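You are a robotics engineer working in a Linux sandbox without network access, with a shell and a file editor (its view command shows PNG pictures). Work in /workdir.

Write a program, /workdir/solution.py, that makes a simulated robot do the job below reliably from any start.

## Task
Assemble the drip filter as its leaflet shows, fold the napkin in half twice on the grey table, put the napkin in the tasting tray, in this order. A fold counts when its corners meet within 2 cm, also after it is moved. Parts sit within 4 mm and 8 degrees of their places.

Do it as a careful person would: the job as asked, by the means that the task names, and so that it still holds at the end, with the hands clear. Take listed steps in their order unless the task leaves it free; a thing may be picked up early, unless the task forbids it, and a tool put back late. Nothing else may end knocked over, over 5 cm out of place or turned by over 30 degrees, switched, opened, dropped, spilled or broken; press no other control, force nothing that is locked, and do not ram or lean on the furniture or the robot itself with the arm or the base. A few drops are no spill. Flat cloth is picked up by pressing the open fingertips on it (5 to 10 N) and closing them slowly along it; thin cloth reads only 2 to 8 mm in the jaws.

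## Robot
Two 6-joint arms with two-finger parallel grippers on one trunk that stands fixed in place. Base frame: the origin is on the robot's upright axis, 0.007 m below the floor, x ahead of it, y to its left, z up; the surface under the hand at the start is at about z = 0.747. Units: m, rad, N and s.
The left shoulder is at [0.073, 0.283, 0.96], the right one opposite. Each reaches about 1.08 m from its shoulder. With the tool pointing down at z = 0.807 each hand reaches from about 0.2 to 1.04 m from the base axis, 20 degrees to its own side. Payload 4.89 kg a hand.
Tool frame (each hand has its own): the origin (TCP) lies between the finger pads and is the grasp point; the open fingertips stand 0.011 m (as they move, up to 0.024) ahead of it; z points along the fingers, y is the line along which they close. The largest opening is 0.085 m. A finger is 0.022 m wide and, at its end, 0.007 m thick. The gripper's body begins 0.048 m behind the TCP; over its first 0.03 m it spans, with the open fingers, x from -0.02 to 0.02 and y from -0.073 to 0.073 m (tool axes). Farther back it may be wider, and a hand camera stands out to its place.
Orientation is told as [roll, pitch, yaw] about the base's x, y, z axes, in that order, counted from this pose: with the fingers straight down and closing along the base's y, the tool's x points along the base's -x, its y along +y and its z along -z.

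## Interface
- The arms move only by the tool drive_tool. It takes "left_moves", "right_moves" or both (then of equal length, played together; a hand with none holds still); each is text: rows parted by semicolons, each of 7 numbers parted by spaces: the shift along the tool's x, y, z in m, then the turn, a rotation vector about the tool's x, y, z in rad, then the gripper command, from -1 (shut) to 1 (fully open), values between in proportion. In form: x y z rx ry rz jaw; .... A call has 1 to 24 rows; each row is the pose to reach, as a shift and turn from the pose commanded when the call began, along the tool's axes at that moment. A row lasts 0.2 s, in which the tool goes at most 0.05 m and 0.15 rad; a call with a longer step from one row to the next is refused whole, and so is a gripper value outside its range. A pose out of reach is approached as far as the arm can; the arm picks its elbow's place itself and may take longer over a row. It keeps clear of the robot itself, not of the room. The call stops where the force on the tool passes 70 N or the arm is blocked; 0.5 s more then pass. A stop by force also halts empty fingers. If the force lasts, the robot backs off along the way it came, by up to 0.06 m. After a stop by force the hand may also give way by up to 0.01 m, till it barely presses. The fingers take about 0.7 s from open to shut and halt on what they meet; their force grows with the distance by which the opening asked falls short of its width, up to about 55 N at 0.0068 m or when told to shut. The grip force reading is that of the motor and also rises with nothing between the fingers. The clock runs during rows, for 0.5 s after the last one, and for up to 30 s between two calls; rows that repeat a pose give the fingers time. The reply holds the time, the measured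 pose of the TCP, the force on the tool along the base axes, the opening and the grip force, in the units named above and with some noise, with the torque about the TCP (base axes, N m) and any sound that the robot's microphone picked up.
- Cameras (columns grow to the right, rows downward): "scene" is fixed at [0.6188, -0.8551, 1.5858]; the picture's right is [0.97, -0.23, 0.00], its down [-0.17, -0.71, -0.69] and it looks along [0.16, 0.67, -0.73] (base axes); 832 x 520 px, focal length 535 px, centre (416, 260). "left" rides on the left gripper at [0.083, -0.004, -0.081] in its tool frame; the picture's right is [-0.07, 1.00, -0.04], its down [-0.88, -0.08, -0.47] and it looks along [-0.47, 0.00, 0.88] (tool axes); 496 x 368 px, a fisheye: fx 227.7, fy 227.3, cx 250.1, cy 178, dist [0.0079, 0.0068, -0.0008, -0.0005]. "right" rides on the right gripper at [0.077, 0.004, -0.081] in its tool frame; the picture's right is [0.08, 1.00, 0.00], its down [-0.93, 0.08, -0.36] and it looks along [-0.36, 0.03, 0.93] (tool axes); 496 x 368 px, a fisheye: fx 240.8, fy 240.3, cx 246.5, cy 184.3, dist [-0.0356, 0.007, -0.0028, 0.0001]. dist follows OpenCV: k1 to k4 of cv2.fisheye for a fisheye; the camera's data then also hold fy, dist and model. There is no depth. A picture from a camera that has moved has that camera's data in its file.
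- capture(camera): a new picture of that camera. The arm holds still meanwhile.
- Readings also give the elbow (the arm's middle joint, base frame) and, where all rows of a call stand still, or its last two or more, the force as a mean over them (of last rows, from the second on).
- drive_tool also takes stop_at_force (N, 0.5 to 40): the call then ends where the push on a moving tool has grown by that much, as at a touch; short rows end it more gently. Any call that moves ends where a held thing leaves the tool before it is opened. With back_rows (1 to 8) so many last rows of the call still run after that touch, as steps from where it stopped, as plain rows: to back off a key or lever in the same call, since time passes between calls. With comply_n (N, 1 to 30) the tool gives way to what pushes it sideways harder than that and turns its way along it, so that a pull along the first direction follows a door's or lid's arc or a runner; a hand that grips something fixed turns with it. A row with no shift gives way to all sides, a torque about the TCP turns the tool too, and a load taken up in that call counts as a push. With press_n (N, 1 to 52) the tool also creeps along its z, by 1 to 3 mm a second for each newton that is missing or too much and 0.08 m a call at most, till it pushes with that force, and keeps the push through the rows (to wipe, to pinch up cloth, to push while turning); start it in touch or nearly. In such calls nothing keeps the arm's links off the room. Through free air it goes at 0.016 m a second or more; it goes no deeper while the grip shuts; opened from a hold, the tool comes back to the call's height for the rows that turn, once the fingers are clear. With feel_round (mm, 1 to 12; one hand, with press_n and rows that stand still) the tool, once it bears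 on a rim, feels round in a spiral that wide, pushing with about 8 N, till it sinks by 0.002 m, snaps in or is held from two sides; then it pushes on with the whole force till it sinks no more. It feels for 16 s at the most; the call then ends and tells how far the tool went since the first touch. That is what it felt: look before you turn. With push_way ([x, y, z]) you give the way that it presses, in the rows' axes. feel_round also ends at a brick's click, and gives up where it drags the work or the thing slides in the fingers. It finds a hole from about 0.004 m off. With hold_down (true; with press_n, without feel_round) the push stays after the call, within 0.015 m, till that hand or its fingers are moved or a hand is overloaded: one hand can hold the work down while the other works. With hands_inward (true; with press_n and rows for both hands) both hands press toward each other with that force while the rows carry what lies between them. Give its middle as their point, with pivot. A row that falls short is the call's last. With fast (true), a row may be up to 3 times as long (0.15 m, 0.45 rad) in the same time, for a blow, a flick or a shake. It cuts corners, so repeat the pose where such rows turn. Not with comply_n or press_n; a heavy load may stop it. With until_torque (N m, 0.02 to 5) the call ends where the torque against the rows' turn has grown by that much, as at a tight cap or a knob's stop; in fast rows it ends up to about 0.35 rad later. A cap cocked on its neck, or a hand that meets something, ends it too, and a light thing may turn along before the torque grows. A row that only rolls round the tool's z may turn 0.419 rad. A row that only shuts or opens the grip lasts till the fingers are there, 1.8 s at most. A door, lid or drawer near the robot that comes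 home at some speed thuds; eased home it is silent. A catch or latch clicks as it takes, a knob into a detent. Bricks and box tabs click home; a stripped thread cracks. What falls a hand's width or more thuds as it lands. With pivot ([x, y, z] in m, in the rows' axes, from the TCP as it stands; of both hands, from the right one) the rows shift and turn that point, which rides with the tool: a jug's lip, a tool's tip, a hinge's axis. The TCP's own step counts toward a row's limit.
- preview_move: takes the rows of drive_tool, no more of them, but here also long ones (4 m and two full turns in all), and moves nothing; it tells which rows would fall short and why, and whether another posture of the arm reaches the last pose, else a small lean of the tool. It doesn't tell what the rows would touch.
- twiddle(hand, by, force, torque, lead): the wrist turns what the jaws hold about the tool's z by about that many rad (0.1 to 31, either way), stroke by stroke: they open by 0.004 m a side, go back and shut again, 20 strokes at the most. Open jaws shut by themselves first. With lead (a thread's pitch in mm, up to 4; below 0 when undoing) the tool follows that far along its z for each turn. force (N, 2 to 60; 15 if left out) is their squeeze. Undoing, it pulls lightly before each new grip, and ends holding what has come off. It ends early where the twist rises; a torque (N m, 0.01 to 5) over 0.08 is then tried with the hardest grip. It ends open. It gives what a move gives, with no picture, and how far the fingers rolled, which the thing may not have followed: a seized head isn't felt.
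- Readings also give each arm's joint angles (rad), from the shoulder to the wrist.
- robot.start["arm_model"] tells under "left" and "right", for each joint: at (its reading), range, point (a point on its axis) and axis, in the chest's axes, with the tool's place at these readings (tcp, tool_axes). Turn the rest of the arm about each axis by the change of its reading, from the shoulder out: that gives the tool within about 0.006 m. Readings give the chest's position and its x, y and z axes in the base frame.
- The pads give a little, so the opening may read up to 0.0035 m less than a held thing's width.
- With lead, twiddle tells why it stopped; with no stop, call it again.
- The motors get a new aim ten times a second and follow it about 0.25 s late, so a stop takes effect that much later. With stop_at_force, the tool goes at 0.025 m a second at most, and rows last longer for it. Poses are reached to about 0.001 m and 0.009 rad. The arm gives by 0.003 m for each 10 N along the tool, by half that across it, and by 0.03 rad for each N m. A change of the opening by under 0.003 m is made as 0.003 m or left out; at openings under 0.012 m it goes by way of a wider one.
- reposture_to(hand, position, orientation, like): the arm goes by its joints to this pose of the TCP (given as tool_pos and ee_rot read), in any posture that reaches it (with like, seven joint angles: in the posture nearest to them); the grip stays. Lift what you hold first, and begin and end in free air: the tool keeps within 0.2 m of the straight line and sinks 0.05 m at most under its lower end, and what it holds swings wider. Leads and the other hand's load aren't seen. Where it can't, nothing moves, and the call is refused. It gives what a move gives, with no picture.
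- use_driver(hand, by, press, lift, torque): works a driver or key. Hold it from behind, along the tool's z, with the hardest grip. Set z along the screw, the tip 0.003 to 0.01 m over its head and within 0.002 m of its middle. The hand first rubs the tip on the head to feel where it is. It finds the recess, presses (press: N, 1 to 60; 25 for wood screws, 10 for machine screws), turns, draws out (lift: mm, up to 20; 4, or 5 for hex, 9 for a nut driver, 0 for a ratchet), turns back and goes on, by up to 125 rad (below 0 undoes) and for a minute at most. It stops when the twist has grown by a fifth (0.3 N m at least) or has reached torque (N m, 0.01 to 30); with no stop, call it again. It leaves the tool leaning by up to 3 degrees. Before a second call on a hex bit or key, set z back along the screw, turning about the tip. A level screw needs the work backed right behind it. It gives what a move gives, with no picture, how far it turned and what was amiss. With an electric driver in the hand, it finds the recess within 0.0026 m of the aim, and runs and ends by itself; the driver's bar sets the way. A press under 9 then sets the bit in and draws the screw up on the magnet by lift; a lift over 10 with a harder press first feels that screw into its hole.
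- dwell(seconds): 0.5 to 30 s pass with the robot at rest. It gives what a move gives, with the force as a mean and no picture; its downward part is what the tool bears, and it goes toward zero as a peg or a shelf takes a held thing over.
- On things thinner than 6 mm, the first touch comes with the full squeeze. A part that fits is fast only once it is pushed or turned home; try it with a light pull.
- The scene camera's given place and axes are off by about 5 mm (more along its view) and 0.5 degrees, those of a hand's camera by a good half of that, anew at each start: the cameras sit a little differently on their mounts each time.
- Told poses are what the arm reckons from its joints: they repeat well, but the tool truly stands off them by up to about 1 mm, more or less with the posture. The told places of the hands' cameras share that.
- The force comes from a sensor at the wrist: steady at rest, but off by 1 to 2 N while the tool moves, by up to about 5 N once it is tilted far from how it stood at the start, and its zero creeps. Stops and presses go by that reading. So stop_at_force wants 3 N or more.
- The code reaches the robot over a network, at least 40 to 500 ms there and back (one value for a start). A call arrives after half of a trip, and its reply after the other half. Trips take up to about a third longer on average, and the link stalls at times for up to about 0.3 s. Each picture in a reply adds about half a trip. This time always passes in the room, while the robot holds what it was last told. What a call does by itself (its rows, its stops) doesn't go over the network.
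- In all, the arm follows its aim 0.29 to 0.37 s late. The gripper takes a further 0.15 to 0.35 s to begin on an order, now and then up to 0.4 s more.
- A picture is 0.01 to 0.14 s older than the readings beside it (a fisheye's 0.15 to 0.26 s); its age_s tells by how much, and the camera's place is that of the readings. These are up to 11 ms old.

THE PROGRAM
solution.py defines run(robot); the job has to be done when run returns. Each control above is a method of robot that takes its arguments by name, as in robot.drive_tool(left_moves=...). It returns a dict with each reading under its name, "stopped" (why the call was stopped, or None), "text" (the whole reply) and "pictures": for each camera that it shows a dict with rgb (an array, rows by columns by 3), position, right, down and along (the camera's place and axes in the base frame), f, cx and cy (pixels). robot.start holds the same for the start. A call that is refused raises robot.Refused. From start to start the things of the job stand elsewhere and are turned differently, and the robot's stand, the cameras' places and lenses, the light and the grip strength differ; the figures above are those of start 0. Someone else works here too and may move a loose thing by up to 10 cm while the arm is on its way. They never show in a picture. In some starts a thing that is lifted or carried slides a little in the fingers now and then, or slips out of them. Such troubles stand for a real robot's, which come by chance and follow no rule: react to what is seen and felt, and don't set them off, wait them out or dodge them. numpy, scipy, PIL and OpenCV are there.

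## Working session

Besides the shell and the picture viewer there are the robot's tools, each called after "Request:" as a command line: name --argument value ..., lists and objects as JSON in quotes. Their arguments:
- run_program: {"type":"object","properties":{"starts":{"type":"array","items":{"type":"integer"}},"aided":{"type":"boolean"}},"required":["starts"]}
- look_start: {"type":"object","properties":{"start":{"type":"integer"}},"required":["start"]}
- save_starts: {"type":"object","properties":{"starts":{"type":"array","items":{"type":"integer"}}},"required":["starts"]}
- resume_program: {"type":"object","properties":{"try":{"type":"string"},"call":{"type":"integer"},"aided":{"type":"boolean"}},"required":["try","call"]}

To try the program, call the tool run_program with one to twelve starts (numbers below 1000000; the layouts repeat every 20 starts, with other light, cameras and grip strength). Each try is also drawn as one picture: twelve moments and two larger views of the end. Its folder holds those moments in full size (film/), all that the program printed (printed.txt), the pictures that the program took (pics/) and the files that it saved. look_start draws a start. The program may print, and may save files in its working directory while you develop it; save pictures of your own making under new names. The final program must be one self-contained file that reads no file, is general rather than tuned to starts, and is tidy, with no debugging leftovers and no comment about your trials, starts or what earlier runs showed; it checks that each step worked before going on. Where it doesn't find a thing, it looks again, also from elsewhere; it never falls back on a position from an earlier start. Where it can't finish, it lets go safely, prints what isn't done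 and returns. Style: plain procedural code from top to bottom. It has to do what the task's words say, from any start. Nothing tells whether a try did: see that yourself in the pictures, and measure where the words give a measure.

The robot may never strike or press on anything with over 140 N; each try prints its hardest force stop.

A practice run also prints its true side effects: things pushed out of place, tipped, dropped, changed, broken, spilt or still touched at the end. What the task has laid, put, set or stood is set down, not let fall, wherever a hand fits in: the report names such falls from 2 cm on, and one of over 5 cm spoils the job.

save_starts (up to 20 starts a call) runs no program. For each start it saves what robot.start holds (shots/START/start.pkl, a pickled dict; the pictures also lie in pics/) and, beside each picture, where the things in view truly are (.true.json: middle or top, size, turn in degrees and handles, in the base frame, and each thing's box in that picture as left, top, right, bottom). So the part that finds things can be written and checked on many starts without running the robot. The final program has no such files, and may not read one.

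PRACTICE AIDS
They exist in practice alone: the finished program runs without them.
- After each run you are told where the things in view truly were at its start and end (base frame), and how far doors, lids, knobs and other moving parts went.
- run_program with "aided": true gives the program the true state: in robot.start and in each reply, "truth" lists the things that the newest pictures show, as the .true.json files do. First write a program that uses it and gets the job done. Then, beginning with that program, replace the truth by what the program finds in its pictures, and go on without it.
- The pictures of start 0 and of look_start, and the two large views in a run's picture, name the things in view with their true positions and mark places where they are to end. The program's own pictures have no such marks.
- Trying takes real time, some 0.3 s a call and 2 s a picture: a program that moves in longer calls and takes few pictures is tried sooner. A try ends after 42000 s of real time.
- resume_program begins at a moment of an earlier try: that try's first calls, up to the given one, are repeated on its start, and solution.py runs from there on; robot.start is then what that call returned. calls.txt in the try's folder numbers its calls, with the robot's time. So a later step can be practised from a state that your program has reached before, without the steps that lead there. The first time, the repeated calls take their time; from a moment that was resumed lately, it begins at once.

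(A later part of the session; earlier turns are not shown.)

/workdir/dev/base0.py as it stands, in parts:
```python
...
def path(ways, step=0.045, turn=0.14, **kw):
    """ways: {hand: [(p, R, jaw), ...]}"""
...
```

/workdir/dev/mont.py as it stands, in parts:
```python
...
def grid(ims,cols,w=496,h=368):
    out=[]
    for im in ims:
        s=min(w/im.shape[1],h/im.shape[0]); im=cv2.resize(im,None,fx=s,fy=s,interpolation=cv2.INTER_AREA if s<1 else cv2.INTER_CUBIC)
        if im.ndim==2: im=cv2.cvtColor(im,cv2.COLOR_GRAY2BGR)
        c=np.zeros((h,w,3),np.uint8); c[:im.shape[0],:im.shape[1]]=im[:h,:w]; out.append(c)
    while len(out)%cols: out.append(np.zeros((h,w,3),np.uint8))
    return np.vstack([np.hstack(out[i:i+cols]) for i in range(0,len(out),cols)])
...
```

Request:
run_program --starts '[30,31,32,33,34,35,36,37,38,39]' --aided true

```text
start 30: the program ran to its end; ended at 26 s after 18 calls; force stops 0; side effects: none; picture: runs/008_start30/film.png
truly, at the start (base frame, m): coaster middle [0.771, 0.063, 0.755], turned -40.0 degrees; tasting glass middle [0.64, 0.079, 0.789], turned -64.0 degrees; filter plate middle [0.96, -0.075, 0.757], turned -54.0 degrees; filter cup middle [0.844, 0.242, 0.774], turned 42.0 degrees; filter press middle [0.634, 0.21, 0.769], turned -128.0 degrees; filter lid middle [0.863, 0.057, 0.762], turned 76.0 degrees; napkin middle [0.824, -0.182, 0.765], its own corners [[0.791, -0.15, 0.748], [0.853, -0.09, 0.748], [0.942, -0.176, 0.748], [0.756, -0.311, 0.748]], 32% lying open; grey table top [0.914, -0.171, 0.748], turned -92.0 degrees; tasting tray top [0.752, -0.501, 0.753], turned -92.0 degrees; tasting tray middle [0.752, -0.501, 0.761], turned -92.0 degrees; tower lid middle [0.71,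 0.371, 0.762], turned -121.0 degrees; drip spreader middle [0.796, 0.416, 0.757], turned -55.0 degrees
truly, at the end (base frame, m): coaster middle [0.771, 0.063, 0.755], turned -40.0 degrees; tasting glass middle [0.64, 0.079, 0.789], turned -64.0 degrees; filter plate middle [0.96, -0.075, 0.757], turned -54.0 degrees; filter cup middle [0.844, 0.242, 0.774], turned 42.0 degrees; filter press middle [0.634, 0.21, 0.769], turned -128.0 degrees; filter lid middle [0.863, 0.057, 0.762], turned 76.0 degrees; napkin middle [0.824, -0.182, 0.765], its own corners [[0.791, -0.15, 0.748], [0.853, -0.09, 0.748], [0.942, -0.176, 0.748], [0.756, -0.311, 0.748]], 32% lying open; grey table top [0.914, -0.171, 0.748], turned -92.0 degrees; tasting tray top [0.752, -0.501, 0.753], turned -92.0 degrees; drip filter leaflet middle [1.15, 0.017, 0.881], turned -89.0 degrees; coffee cylinder middle [0.865, 0.367, 0.775], turned -53.0 degrees; tower lid middle [0.71, 0.371, 0.762], turned -121.0 degrees; water vessel middle [0.711, 0.529, 0.783], turned -112.0 degrees; drip spreader middle [0.796, 0.416, 0.757], turned -55.0 degrees; knurled dome nut middle [0.65, 0.682, 0.759], turned -88.0 degrees; knurled dome nut middle [0.71, 0.623, 0.759], turned -106.0 degrees

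start 31: the program ran to its end; ended at 28 s after 18 calls; force stops 0; side effects: none; picture: runs/008_start31/film.png
truly, at the start (base frame, m): coaster middle [0.768, 0.064, 0.745], turned -161.0 degrees; tasting glass middle [0.99, 0.015, 0.779], turned 50.0 degrees; filter plate middle [0.74, 0.241, 0.748], turned -29.0 degrees; filter cup middle [0.689, 0.338, 0.765], turned 165.0 degrees; filter press middle [0.945, 0.262, 0.76], turned -156.0 degrees; filter lid middle [0.623, 0.19, 0.753], turned -141.0 degrees; napkin middle [0.804, -0.149, 0.755], its own corners [[0.773, -0.104, 0.739], [0.775, -0.063, 0.762], [0.919, -0.159, 0.739], [0.74, -0.248, 0.739]], 33% lying open; grey table top [0.955, -0.055, 0.739], turned -79.0 degrees; tasting tray top [0.863, -0.426, 0.744], turned -67.0 degrees; coffee cylinder middle [0.775, 0.444, 0.768], turned -81.0 degrees; tower lid middle [0.564, 0.443, 0.753], turned -86.0 degrees; drip spreader middle [0.708, 0.497, 0.748], turned -37.0 degrees; water vessel middle [0.621, 0.543, 0.774], turned -102.0 degrees; ceramic filter middle [0.724, 0.575, 0.777], turned -39.0 degrees; drip flask middle [0.825, 0.585, 0.773], turned -122.0 degrees; tasting tray middle [0.863, -0.426, 0.754], turned -67.0 degrees
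truly, at the end (base frame, m): coaster middle [0.768, 0.064, 0.745], turned -161.0 degrees; tasting glass middle [0.99, 0.015, 0.779], turned 50.0 degrees; filter plate middle [0.74, 0.241, 0.748], turned -29.0 degrees; filter cup middle [0.689, 0.338, 0.765], turned 165.0 degrees; filter press middle [0.945, 0.262, 0.76], turned -156.0 degrees; filter lid middle [0.623, 0.19, 0.753], turned -141.0 degrees; napkin middle [0.804, -0.149, 0.755], its own corners [[0.773, -0.104, 0.739], [0.775, -0.063, 0.762], [0.919, -0.159, 0.739], [0.74, -0.248, 0.739]], 33% lying open; grey table top [0.955, -0.055, 0.739], turned -79.0 degrees; tasting tray top [0.863, -0.426, 0.744], turned -67.0 degrees; drip filter leaflet middle [1.141, 0.195, 0.875], turned -80.0 degrees; coffee cylinder middle [0.775, 0.444, 0.768], turned -81.0 degrees; knurled dome nut middle [0.51, 0.603, 0.75], turned -107.0 degrees; water vessel middle [0.621, 0.543, 0.774], turned -102.0 degrees; tower lid middle [0.564, 0.443, 0.753], turned -86.0 degrees; tower pillar middle [0.634, 0.628, 0.769], turned -56.0 degrees; knurled dome nut middle [0.55, 0.684, 0.75], turned -109.0 degrees

start 32: the program ran to its end; ended at 35 s after 18 calls; force stops 0; side effects: none; picture: runs/008_start32/film.png
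truly, at the start (base frame, m): coaster middle [0.901, 0.272, 0.75], turned 86.0 degrees; tasting glass middle [0.798, 0.341, 0.781], turned -106.0 degrees; filter plate middle [0.713, 0.214, 0.752], turned 85.0 degrees; filter cup middle [0.636, 0.328, 0.768], turned 109.0 degrees; filter press middle [0.618, 0.129, 0.763], turned -104.0 degrees; filter lid middle [0.835, 0.143, 0.757], turned 88.0 degrees; napkin middle [0.843, -0.033, 0.76], its own corners [[0.808, 0.007, 0.745], [0.862, 0.06, 0.76], [1.002, -0.012, 0.745], [0.811, -0.127, 0.745]], 36% lying open; grey table top [0.949, -0.017, 0.744], turned -84.0 degrees; tasting tray top [0.833, -0.365, 0.749], turned -84.0 degrees; tower lid middle [0.648, 0.471, 0.758], turned -123.0 degrees; tasting tray middle [0.833, -0.365, 0.758], turned -84.0 degrees
truly, at the end (base frame, m): coaster middle [0.901, 0.272, 0.75], turned 86.0 degrees; tasting glass middle [0.798, 0.341, 0.781], turned -106.0 degrees; filter plate middle [0.713, 0.214, 0.752], turned 85.0 degrees; filter cup middle [0.636, 0.328, 0.768], turned 109.0 degrees; filter press middle [0.618, 0.129, 0.763], turned -104.0 degrees; filter lid middle [0.835, 0.143, 0.757], turned 88.0 degrees; napkin middle [0.843, -0.033, 0.76], its own corners [[0.808, 0.007, 0.745], [0.862, 0.06, 0.76], [1.002, -0.012, 0.745], [0.811, -0.127, 0.745]], 36% lying open; grey table top [0.949, -0.017, 0.744], turned -84.0 degrees; tasting tray top [0.833, -0.365, 0.749], turned -84.0 degrees; drip filter leaflet middle [1.141, 0.222, 0.873], turned -94.0 degrees; tower lid middle [0.648, 0.471, 0.758], turned -123.0 degrees; water vessel middle [0.689, 0.628, 0.781], turned -51.0 degrees; coffee cylinder middle [0.879, 0.541, 0.774], turned -37.0 degrees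; knurled dome nut middle [0.563, 0.751, 0.756], turned -101.0 degrees; knurled dome nut middle [0.647, 0.699, 0.756], turned -37.0 degrees; drip spreader middle [0.738, 0.557, 0.753], turned -100.0 degrees

start 33: the program ran to its end; ended at 28 s after 18 calls; force stops 0; side effects: none; picture: runs/008_start33/film.png
truly, at the start (base frame, m): coaster middle [0.932, 0.272, 0.749], turned -153.0 degrees; tasting glass middle [0.803, 0.236, 0.781], turned -20.0 degrees; filter plate middle [0.7, 0.205, 0.751], turned -18.0 degrees; filter cup middle [0.872, 0.364, 0.767], turned -135.0 degrees; filter press middle [0.903, 0.067, 0.762], turned -107.0 degrees; filter lid middle [0.729, 0.081, 0.756], turned 164.0 degrees; napkin middle [0.837, -0.096, 0.759], its own corners [[0.766, -0.083, 0.743], [0.81, 0.003, 0.749], [0.926, -0.008, 0.743], [0.82, -0.241, 0.743]], 35% lying open; grey table top [0.972, -0.067, 0.742], turned -83.0 degrees; tasting tray top [0.845, -0.427, 0.747], turned -89.0 degrees; tower lid middle [0.658, 0.511, 0.756], turned -122.0 degrees; drip spreader middle [0.757, 0.505, 0.751], turned -109.0 degrees; tasting tray middle [0.845, -0.427, 0.756], turned -89.0 degrees; water vessel middle [0.677, 0.6, 0.778], turned -70.0 degrees; knurled dome nut middle [0.591, 0.601, 0.754], turned -29.0 degrees; ceramic filter middle [0.776, 0.574, 0.782], turned -81.0 degrees; coffee cylinder middle [0.886, 0.496, 0.771], turned -49.0 degrees
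truly, at the end (base frame, m): coaster middle [0.932, 0.272, 0.749], turned -153.0 degrees; tasting glass middle [0.803, 0.236, 0.781], turned -20.0 degrees; filter plate middle [0.7, 0.205, 0.751], turned -18.0 degrees; filter cup middle [0.872, 0.364, 0.767], turned -135.0 degrees; filter press middle [0.903, 0.067, 0.762], turned -107.0 degrees; filter lid middle [0.729, 0.081, 0.756], turned 164.0 degrees; napkin middle [0.837, -0.096, 0.759], its own corners [[0.766, -0.083, 0.743], [0.81, 0.003, 0.749], [0.926, -0.008, 0.743], [0.82, -0.241, 0.743]], 35% lying open; grey table top [0.972, -0.067, 0.742], turned -83.0 degrees; tasting tray top [0.845, -0.427, 0.747], turned -89.0 degrees; drip filter leaflet middle [1.153, 0.184, 0.871], turned -81.0 degrees; knurled dome nut middle [0.591, 0.601, 0.754], turned -29.0 degrees; tower pillar middle [0.63, 0.658, 0.774], turned -89.0 degrees; tower lid middle [0.658, 0.511, 0.756], turned -122.0 degrees; water vessel middle [0.677, 0.6, 0.778], turned -70.0 degrees; knurled dome nut middle [0.571, 0.701, 0.754], turned -86.0 degrees; coffee cylinder middle [0.886, 0.496, 0.771], turned -49.0 degrees

start 34: the program ran to its end; ended at 30 s after 18 calls; force stops 0; side effects: none; picture: runs/008_start34/film.png
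truly, at the start (base frame, m): coaster middle [0.881, -0.226, 0.748], turned 138.0 degrees; tasting glass middle [0.76, -0.01, 0.782], turned -103.0 degrees; filter plate middle [0.742, -0.128, 0.75], turned 108.0 degrees; filter cup middle [0.915, -0.026, 0.767], turned 76.0 degrees; filter press middle [0.602, -0.132, 0.762], turned 73.0 degrees; filter lid middle [0.678, 0.054, 0.756], turned 57.0 degrees; napkin middle [0.778, -0.384, 0.757], its own corners [[0.754, -0.337, 0.742], [0.824, -0.303, 0.742], [0.926, -0.432, 0.742], [0.661, -0.466, 0.743]], 36% lying open; grey table top [0.874, -0.406, 0.741], turned -105.0 degrees; tasting tray top [0.624, -0.686, 0.746], turned -106.0 degrees; tasting tray middle [0.624, -0.686, 0.756], turned -106.0 degrees; knurled dome nut middle [0.787, 0.472, 0.753], turned -94.0 degrees; water vessel middle [0.789, 0.311, 0.777], turned -93.0 degrees; knurled dome nut middle [0.809, 0.415, 0.753], turned -145.0 degrees
truly, at the end (base frame, m): coaster middle [0.881, -0.226, 0.748], turned 138.0 degrees; tasting glass middle [0.76, -0.01, 0.782], turned -103.0 degrees; filter plate middle [0.742, -0.128, 0.75], turned 108.0 degrees; filter cup middle [0.915, -0.026, 0.767], turned 76.0 degrees; filter press middle [0.602, -0.132, 0.762], turned 73.0 degrees; filter lid middle [0.678, 0.054, 0.756], turned 57.0 degrees; napkin middle [0.778, -0.384, 0.757], its own corners [[0.754, -0.337, 0.742], [0.824, -0.303, 0.742], [0.926, -0.432, 0.742], [0.661, -0.466, 0.743]], 36% lying open; grey table top [0.874, -0.406, 0.741], turned -105.0 degrees; tasting tray top [0.624, -0.686, 0.746], turned -106.0 degrees; drip filter leaflet middle [1.09, -0.263, 0.878], turned -107.0 degrees; coffee cylinder middle [0.933, 0.139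, 0.769], turned -154.0 degrees; tower lid middle [0.807, 0.181, 0.755], turned -64.0 degrees; drip spreader middle [0.877, 0.213, 0.751], turned -141.0 degrees

start 35: the program ran to its end; ended at 31 s after 18 calls; force stops 0; side effects: none; picture: runs/008_start35/film.png
truly, at the start (base frame, m): coaster middle [0.943, -0.202, 0.746], turned -153.0 degrees; tasting glass middle [0.956, 0.063, 0.778], turned 146.0 degrees; filter plate middle [0.739, 0.052, 0.748], turned 89.0 degrees; filter cup middle [0.742, -0.25, 0.764], turned 37.0 degrees; filter press middle [0.906, -0.111, 0.759], turned -54.0 degrees; filter lid middle [0.82, -0.044, 0.754], turned -89.0 degrees; napkin middle [0.793, -0.384, 0.758], its own corners [[0.765, -0.339, 0.741], [0.889, -0.357, 0.742], [0.942, -0.401, 0.741], [0.692, -0.452, 0.741]], 29% lying open; grey table top [0.918, -0.354, 0.74], turned -96.0 degrees; tasting tray top [0.764, -0.675, 0.745], turned -96.0 degrees; tower lid middle [0.689, 0.188, 0.754], turned -54.0 degrees; tasting tray middle [0.764, -0.675, 0.755], turned -96.0 degrees
truly, at the end (base frame, m): coaster middle [0.943, -0.202, 0.746], turned -153.0 degrees; tasting glass middle [0.956, 0.063, 0.778], turned 146.0 degrees; filter plate middle [0.739, 0.052, 0.748], turned 89.0 degrees; filter cup middle [0.742, -0.25, 0.764], turned 37.0 degrees; filter press middle [0.906, -0.111, 0.759], turned -54.0 degrees; filter lid middle [0.82, -0.044, 0.754], turned -89.0 degrees; napkin middle [0.793, -0.384, 0.758], its own corners [[0.765, -0.339, 0.741], [0.889, -0.357, 0.742], [0.942, -0.401, 0.741], [0.692, -0.452, 0.741]], 29% lying open; grey table top [0.918, -0.354, 0.74], turned -96.0 degrees; drip filter leaflet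 middle [1.124, -0.196, 0.87], turned -94.0 degrees; coffee cylinder middle [0.947, 0.174, 0.769], turned -103.0 degrees; tower lid middle [0.689, 0.188, 0.754], turned -54.0 degrees; drip spreader middle [0.847, 0.242, 0.749], turned -89.0 degrees; knurled dome nut middle [0.697, 0.501, 0.751], turned -145.0 degrees; tower pillar middle [0.747, 0.483, 0.772], turned -73.0 degrees; tower pillar middle [0.758, 0.552, 0.772], turned -137.0 degrees

start 36: the program ran to its end; ended at 31 s after 18 calls; force stops 0; side effects: none; picture: runs/008_start36/film.png
truly, at the start (base frame, m): coaster middle [0.922, -0.225, 0.744], turned -29.0 degrees; tasting glass middle [0.921, -0.086, 0.775], turned -28.0 degrees; filter plate middle [0.812, -0.003, 0.746], turned -39.0 degrees; filter cup middle [0.988, -0.152, 0.762], turned 72.0 degrees; filter press middle [0.768, -0.121, 0.757], turned -18.0 degrees; filter lid middle [0.72, 0.011, 0.751], turned 161.0 degrees; napkin middle [0.796, -0.433, 0.752], its own corners [[0.784, -0.375, 0.739], [0.847, -0.347, 0.744], [0.869, -0.529, 0.739], [0.671, -0.472, 0.739]], 35% lying open; grey table top [0.869, -0.397, 0.738], turned -104.0 degrees; tasting tray top [0.66, -0.696, 0.743], turned -102.0 degrees; tasting tray middle [0.66, -0.696, 0.751], turned -102.0 degrees; tower lid middle [0.736, 0.25, 0.752], turned -49.0 degrees
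truly, at the end (base frame, m): coaster middle [0.922, -0.225, 0.744], turned -29.0 degrees; tasting glass middle [0.921, -0.086, 0.775], turned -28.0 degrees; filter plate middle [0.812, -0.003, 0.746], turned -39.0 degrees; filter cup middle [0.988, -0.152, 0.762], turned 72.0 degrees; filter press middle [0.768, -0.121, 0.757], turned -18.0 degrees; filter lid middle [0.72, 0.011, 0.751], turned 161.0 degrees; napkin middle [0.796, -0.433, 0.752], its own corners [[0.784, -0.375, 0.739], [0.847, -0.347, 0.744], [0.869, -0.529, 0.739], [0.671, -0.472, 0.739]], 35% lying open; grey table top [0.869, -0.397, 0.738], turned -104.0 degrees; tasting tray top [0.66, -0.696, 0.743], turned -102.0 degrees; drip filter leaflet middle [1.14, -0.229, 0.881], turned -105.0 degrees; coffee cylinder middle [0.955, 0.108, 0.764], turned -107.0 degrees; drip spreader middle [0.868, 0.197, 0.747], turned -108.0 degrees

start 37: the program ran to its end; ended at 27 s after 18 calls; force stops 0; side effects: none; picture: runs/008_start37/film.png
truly, at the start (base frame, m): coaster middle [0.651, 0.15, 0.753], turned -174.0 degrees; tasting glass middle [0.959, 0.024, 0.788], turned 73.0 degrees; filter plate middle [0.709, 0.252, 0.756], turned -118.0 degrees; filter cup middle [0.767, -0.026, 0.773], turned 8.0 degrees; filter press middle [0.849, 0.168, 0.768], turned -30.0 degrees; filter lid middle [0.67, -0.002, 0.761], turned 70.0 degrees; napkin middle [0.765, -0.22, 0.762], its own corners [[0.713, -0.196, 0.747], [0.765, -0.121, 0.747], [0.913, -0.215, 0.747], [0.707, -0.351, 0.75]], 38% lying open; grey table top [0.904, -0.204, 0.747], turned -95.0 degrees; tasting tray top [0.664, -0.511, 0.751], turned -95.0 degrees; tasting tray middle [0.664, -0.511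, 0.76], turned -95.0 degrees; tower lid middle [0.662, 0.389, 0.761], turned -77.0 degrees; water vessel middle [0.723, 0.457, 0.783], turned -67.0 degrees
truly, at the end (base frame, m): coaster middle [0.651, 0.15, 0.753], turned -174.0 degrees; tasting glass middle [0.959, 0.024, 0.788], turned 73.0 degrees; filter plate middle [0.709, 0.252, 0.756], turned -118.0 degrees; filter cup middle [0.767, -0.026, 0.773], turned 8.0 degrees; filter press middle [0.849, 0.168, 0.768], turned -30.0 degrees; filter lid middle [0.67, -0.002, 0.761], turned 70.0 degrees; napkin middle [0.765, -0.22, 0.762], its own corners [[0.713, -0.196, 0.747], [0.765, -0.121, 0.747], [0.913, -0.215, 0.747], [0.707, -0.351, 0.75]], 38% lying open; grey table top [0.904, -0.204, 0.747], turned -95.0 degrees; tasting tray top [0.664, -0.511, 0.751], turned -95.0 degrees; drip filter leaflet middle [1.141, -0.008, 0.87], turned -99.0 degrees; coffee cylinder middle [0.938, 0.354, 0.775], turned -84.0 degrees; knurled dome nut middle [0.649, 0.558, 0.758], turned -101.0 degrees; drip spreader middle [0.814, 0.388, 0.755], turned -141.0 degrees; tower lid middle [0.662, 0.389, 0.761], turned -77.0 degrees; water vessel middle [0.723, 0.457, 0.783], turned -67.0 degrees; tower pillar middle [0.751, 0.559, 0.775], turned -147.0 degrees

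start 38: the program ran to its end; ended at 24 s after 18 calls; force stops 0; side effects: none; picture: runs/008_start38/film.png
truly, at the start (base frame, m): coaster middle [0.788, -0.119, 0.752], turned 169.0 degrees; tasting glass middle [0.993, 0.135, 0.784], turned -41.0 degrees; filter plate middle [0.701, 0.132, 0.754], turned -167.0 degrees; filter cup middle [0.998, -0.025, 0.77], turned -16.0 degrees; filter press middle [0.746, 0.05, 0.765], turned 132.0 degrees; filter lid middle [0.822, 0.01, 0.759], turned 105.0 degrees; napkin middle [0.814, -0.275, 0.762], its own corners [[0.794, -0.242, 0.746], [0.853, -0.191, 0.746], [0.919, -0.271, 0.763], [0.727, -0.361, 0.746]], 25% lying open; grey table top [0.939, -0.269, 0.745], turned -94.0 degrees; tasting tray top [0.759, -0.6, 0.75], turned -103.0 degrees; tower lid middle [0.693, 0.28, 0.759], turned -123.0 degrees; tasting tray middle [0.759, -0.6, 0.758], turned -103.0 degrees; water vessel middle [0.767, 0.39, 0.786], turned -57.0 degrees
truly, at the end (base frame, m): coaster middle [0.788, -0.119, 0.752], turned 169.0 degrees; tasting glass middle [0.993, 0.135, 0.784], turned -41.0 degrees; filter plate middle [0.701, 0.132, 0.754], turned -167.0 degrees; filter cup middle [0.998, -0.025, 0.77], turned -16.0 degrees; filter press middle [0.746, 0.05, 0.765], turned 132.0 degrees; filter lid middle [0.822, 0.01, 0.759], turned 105.0 degrees; napkin middle [0.814, -0.275, 0.762], its own corners [[0.794, -0.242, 0.746], [0.853, -0.191, 0.746], [0.919, -0.271, 0.763], [0.727, -0.361, 0.746]], 25% lying open; grey table top [0.939, -0.269, 0.745], turned -94.0 degrees; tasting tray top [0.759, -0.6, 0.75], turned -103.0 degrees; drip filter leaflet middle [1.173, -0.071, 0.886], turned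 -93.0 degrees; coffee cylinder middle [0.904, 0.259, 0.773], turned -52.0 degrees; tower lid middle [0.693, 0.28, 0.759], turned -123.0 degrees; drip spreader middle [0.817, 0.326, 0.754], turned -54.0 degrees; knurled dome nut middle [0.697, 0.469, 0.756], turned -82.0 degrees; tower pillar middle [0.768, 0.573, 0.775], turned -98.0 degrees

start 39: the program ran to its end; ended at 29 s after 18 calls; force stops 0; side effects: none; picture: runs/008_start39/film.png
truly, at the start (base frame, m): coaster middle [0.823, 0.174, 0.74], turned -86.0 degrees; tasting glass middle [0.92, 0.035, 0.775], turned -48.0 degrees; filter plate middle [0.95, 0.299, 0.742], turned 100.0 degrees; filter cup middle [0.682, 0.208, 0.76], turned 92.0 degrees; filter press middle [0.676, 0.314, 0.754], turned -9.0 degrees; filter lid middle [0.747, 0.312, 0.748], turned -76.0 degrees; napkin middle [0.823, -0.111, 0.75], its own corners [[0.788, -0.073, 0.733], [0.852, -0.089, 0.779], [0.944, -0.068, 0.733], [0.753, -0.204, 0.733]], 32% lying open; grey table top [0.96, -0.091, 0.733], turned -86.0 degrees; tasting tray top [0.822, -0.448, 0.737], turned -84.0 degrees; tower lid middle [0.644, 0.446, 0.747], turned -88.0 degrees; water vessel middle [0.663, 0.537, 0.767], turned -117.0 degrees; drip spreader middle [0.756, 0.486, 0.741], turned -62.0 degrees
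truly, at the end (base frame, m): coaster middle [0.823, 0.174, 0.74], turned -86.0 degrees; tasting glass middle [0.92, 0.035, 0.775], turned -48.0 degrees; filter plate middle [0.95, 0.299, 0.742], turned 100.0 degrees; filter cup middle [0.682, 0.208, 0.76], turned 92.0 degrees; filter press middle [0.676, 0.314, 0.754], turned -9.0 degrees; filter lid middle [0.747, 0.312, 0.748], turned -76.0 degrees; napkin middle [0.823, -0.111, 0.75], its own corners [[0.788, -0.073, 0.733], [0.852, -0.089, 0.779], [0.944, -0.068, 0.733], [0.753, -0.204, 0.733]], 32% lying open; grey table top [0.96, -0.091, 0.733], turned -86.0 degrees; drip filter leaflet middle [1.156, 0.129, 0.871], turned -90.0 degrees; coffee cylinder middle [0.918, 0.435, 0.762], turned -83.0 degrees; water vessel middle [0.663, 0.537, 0.767], turned -117.0 degrees; tower lid middle [0.644, 0.446, 0.747], turned -88.0 degrees; drip spreader middle [0.756, 0.486, 0.741], turned -62.0 degrees; knurled dome nut middle [0.638, 0.676, 0.744], turned -135.0 degrees; tower pillar middle [0.724, 0.616, 0.765], turned -83.0 degrees; tower pillar middle [0.692, 0.706, 0.765], turned -70.0 degrees
```

```bash
cd /workdir
cat > dev/data.py <<'E'
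import pickle,glob,numpy as np
def load(s):
    L=pickle.load(open(glob.glob('/workdir/runs/00[78]_start%d/log.pkl'%s)[0],'rb'))
    return L,L[-1][3]
def frame(T):
    a=np.radians(T['grey table']['yaw']+90); V=np.array([np.cos(a),np.sin(a),0]); U=np.array([-V[1],V[0],0])
    return np.array(T['grey table']['top'])-0.34*V,U,V,a
E
cat > tmp/v.py <<'E'
import sys; sys.path.insert(0,'dev')
from base0 import *; from mont import grid; from data import *
ims=[]
for s in range(20,40):
    L,T=load(s); O,U,V,a=frame(T)
    f=lambda p:'(%.2f,%.2f)'%((np.array(p)-O)@U,(np.array(p)-O)@V)
    lf=T['drip filter leaflet']; tr=T['tasting tray']
    print(s,'a%d'%np.degrees(a),'leaf',f(lf['centre']),lf['size'],int(lf['yaw']+90-np.degrees(a)),'tray',f(tr.get('top',tr.get('centre'))),tr['size'],int(tr['yaw']+90-np.degrees(a)),'cst',f(T['coaster']['centre']),'L',f([.06,.42,0]),'R',f([.06,-.42,0]))
    if s%5==1: ims+=[np.ascontiguousarray(l[2]['rgb'][:,:,::-1]) for l in L if l[0]=='over']+[np.ascontiguousarray(L[i][2]['rgb'][:,:,::-1]) for i in (5,9)]
cv2.imwrite('tmp/a.png',grid(ims,4,400,297))
E
python3 tmp/v.py
```

```text
20 a12 leaf (0.14,0.55) [0.424, 0.194, 0.268] 1 tray (-0.34,0.19) [0.227, 0.227] 0 cst (0.12,0.35) L (0.60,-0.44) R (-0.23,-0.61)
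21 a-9 leaf (0.15,0.58) [0.441, 0.202, 0.278] -2 tray (-0.33,0.24) [0.203, 0.203] 7 cst (0.13,0.31) L (0.63,-0.61) R (-0.20,-0.48)
22 a8 leaf (0.14,0.55) [0.422, 0.193, 0.266] -6 tray (-0.32,0.22) [0.206, 0.206] -2 cst (0.39,0.12) L (0.64,-0.52) R (-0.19,-0.64)
23 a2 leaf (0.16,0.56) [0.415, 0.19, 0.262] -2 tray (-0.34,0.15) [0.212, 0.212] -6 cst (0.29,0.26) L (0.65,-0.55) R (-0.19,-0.58)
24 a-9 leaf (0.25,0.57) [0.388, 0.178, 0.245] 2 tray (-0.34,0.13) [0.209, 0.209] 7 cst (0.12,0.31) L (0.61,-0.63) R (-0.22,-0.49)
25 a10 leaf (0.21,0.55) [0.439, 0.201, 0.277] 2 tray (-0.33,0.22) [0.223, 0.223] -2 cst (0.31,0.06) L (0.50,-0.45) R (-0.32,-0.60)
26 a10 leaf (0.23,0.56) [0.425, 0.195, 0.268] -1 tray (-0.35,0.19) [0.208, 0.208] -11 cst (0.32,0.25) L (0.54,-0.44) R (-0.29,-0.59)
27 a-10 leaf (0.25,0.54) [0.445, 0.204, 0.281] 1 tray (-0.33,0.16) [0.226, 0.226] 1 cst (0.33,0.28) L (0.53,-0.59) R (-0.30,-0.45)
28 a-3 leaf (0.12,0.49) [0.432, 0.198, 0.273] 0 tray (-0.34,0.19) [0.211, 0.211] 3 cst (0.14,0.29) L (0.60,-0.55) R (-0.24,-0.50)
29 a-13 leaf (0.16,0.59) [0.406, 0.186, 0.256] 2 tray (-0.34,0.19) [0.229, 0.229] 0 cst (0.11,0.30) L (0.58,-0.65) R (-0.24,-0.46)
30 a-2 leaf (0.20,0.57) [0.422, 0.193, 0.267] 3 tray (-0.34,0.19) [0.228, 0.228] 0 cst (0.23,0.19) L (0.56,-0.53) R (-0.28,-0.50)
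31 a11 leaf (0.21,0.57) [0.43, 0.197, 0.272] -1 tray (-0.35,0.18) [0.213, 0.213] 12 cst (0.15,0.18) L (0.64,-0.45) R (-0.19,-0.61)
32 a6 leaf (0.22,0.56) [0.407, 0.187, 0.257] -10 tray (-0.33,0.19) [0.23, 0.23] 0 cst (0.29,0.32) L (0.53,-0.50) R (-0.31,-0.59)
33 a7 leaf (0.23,0.55) [0.408, 0.187, 0.258] 2 tray (-0.34,0.17) [0.204, 0.204] -6 cst (0.34,0.34) L (0.59,-0.51) R (-0.24,-0.61)
34 a-14 leaf (0.19,0.51) [0.432, 0.198, 0.273] -2 tray (-0.34,0.17) [0.203, 0.203] -1 cst (0.18,0.30) L (0.59,-0.66) R (-0.22,-0.44)
35 a-6 leaf (0.18,0.53) [0.413, 0.189, 0.261] 2 tray (-0.34,0.22) [0.206, 0.206] 0 cst (0.15,0.35) L (0.68,-0.59) R (-0.16,-0.51)
36 a-14 leaf (0.23,0.56) [0.453, 0.208, 0.286] -1 tray (-0.34,0.21) [0.219, 0.219] 2 cst (0.18,0.35) L (0.60,-0.64) R (-0.22,-0.44)
37 a-5 leaf (0.22,0.56) [0.39, 0.179, 0.246] -4 tray (-0.33,0.13) [0.198, 0.198] 0 cst (0.33,0.06) L (0.55,-0.56) R (-0.29,-0.48)
38 a-4 leaf (0.21,0.56) [0.446, 0.204, 0.281] 1 tray (-0.34,0.18) [0.218, 0.218] -9 cst (0.14,0.18) L (0.63,-0.58) R (-0.21,-0.53)
39 a4 leaf (0.21,0.55) [0.437, 0.2, 0.276] -4 tray (-0.35,0.18) [0.224, 0.224] 2 cst (0.27,0.22) L (0.57,-0.52) R (-0.27,-0.58)
```

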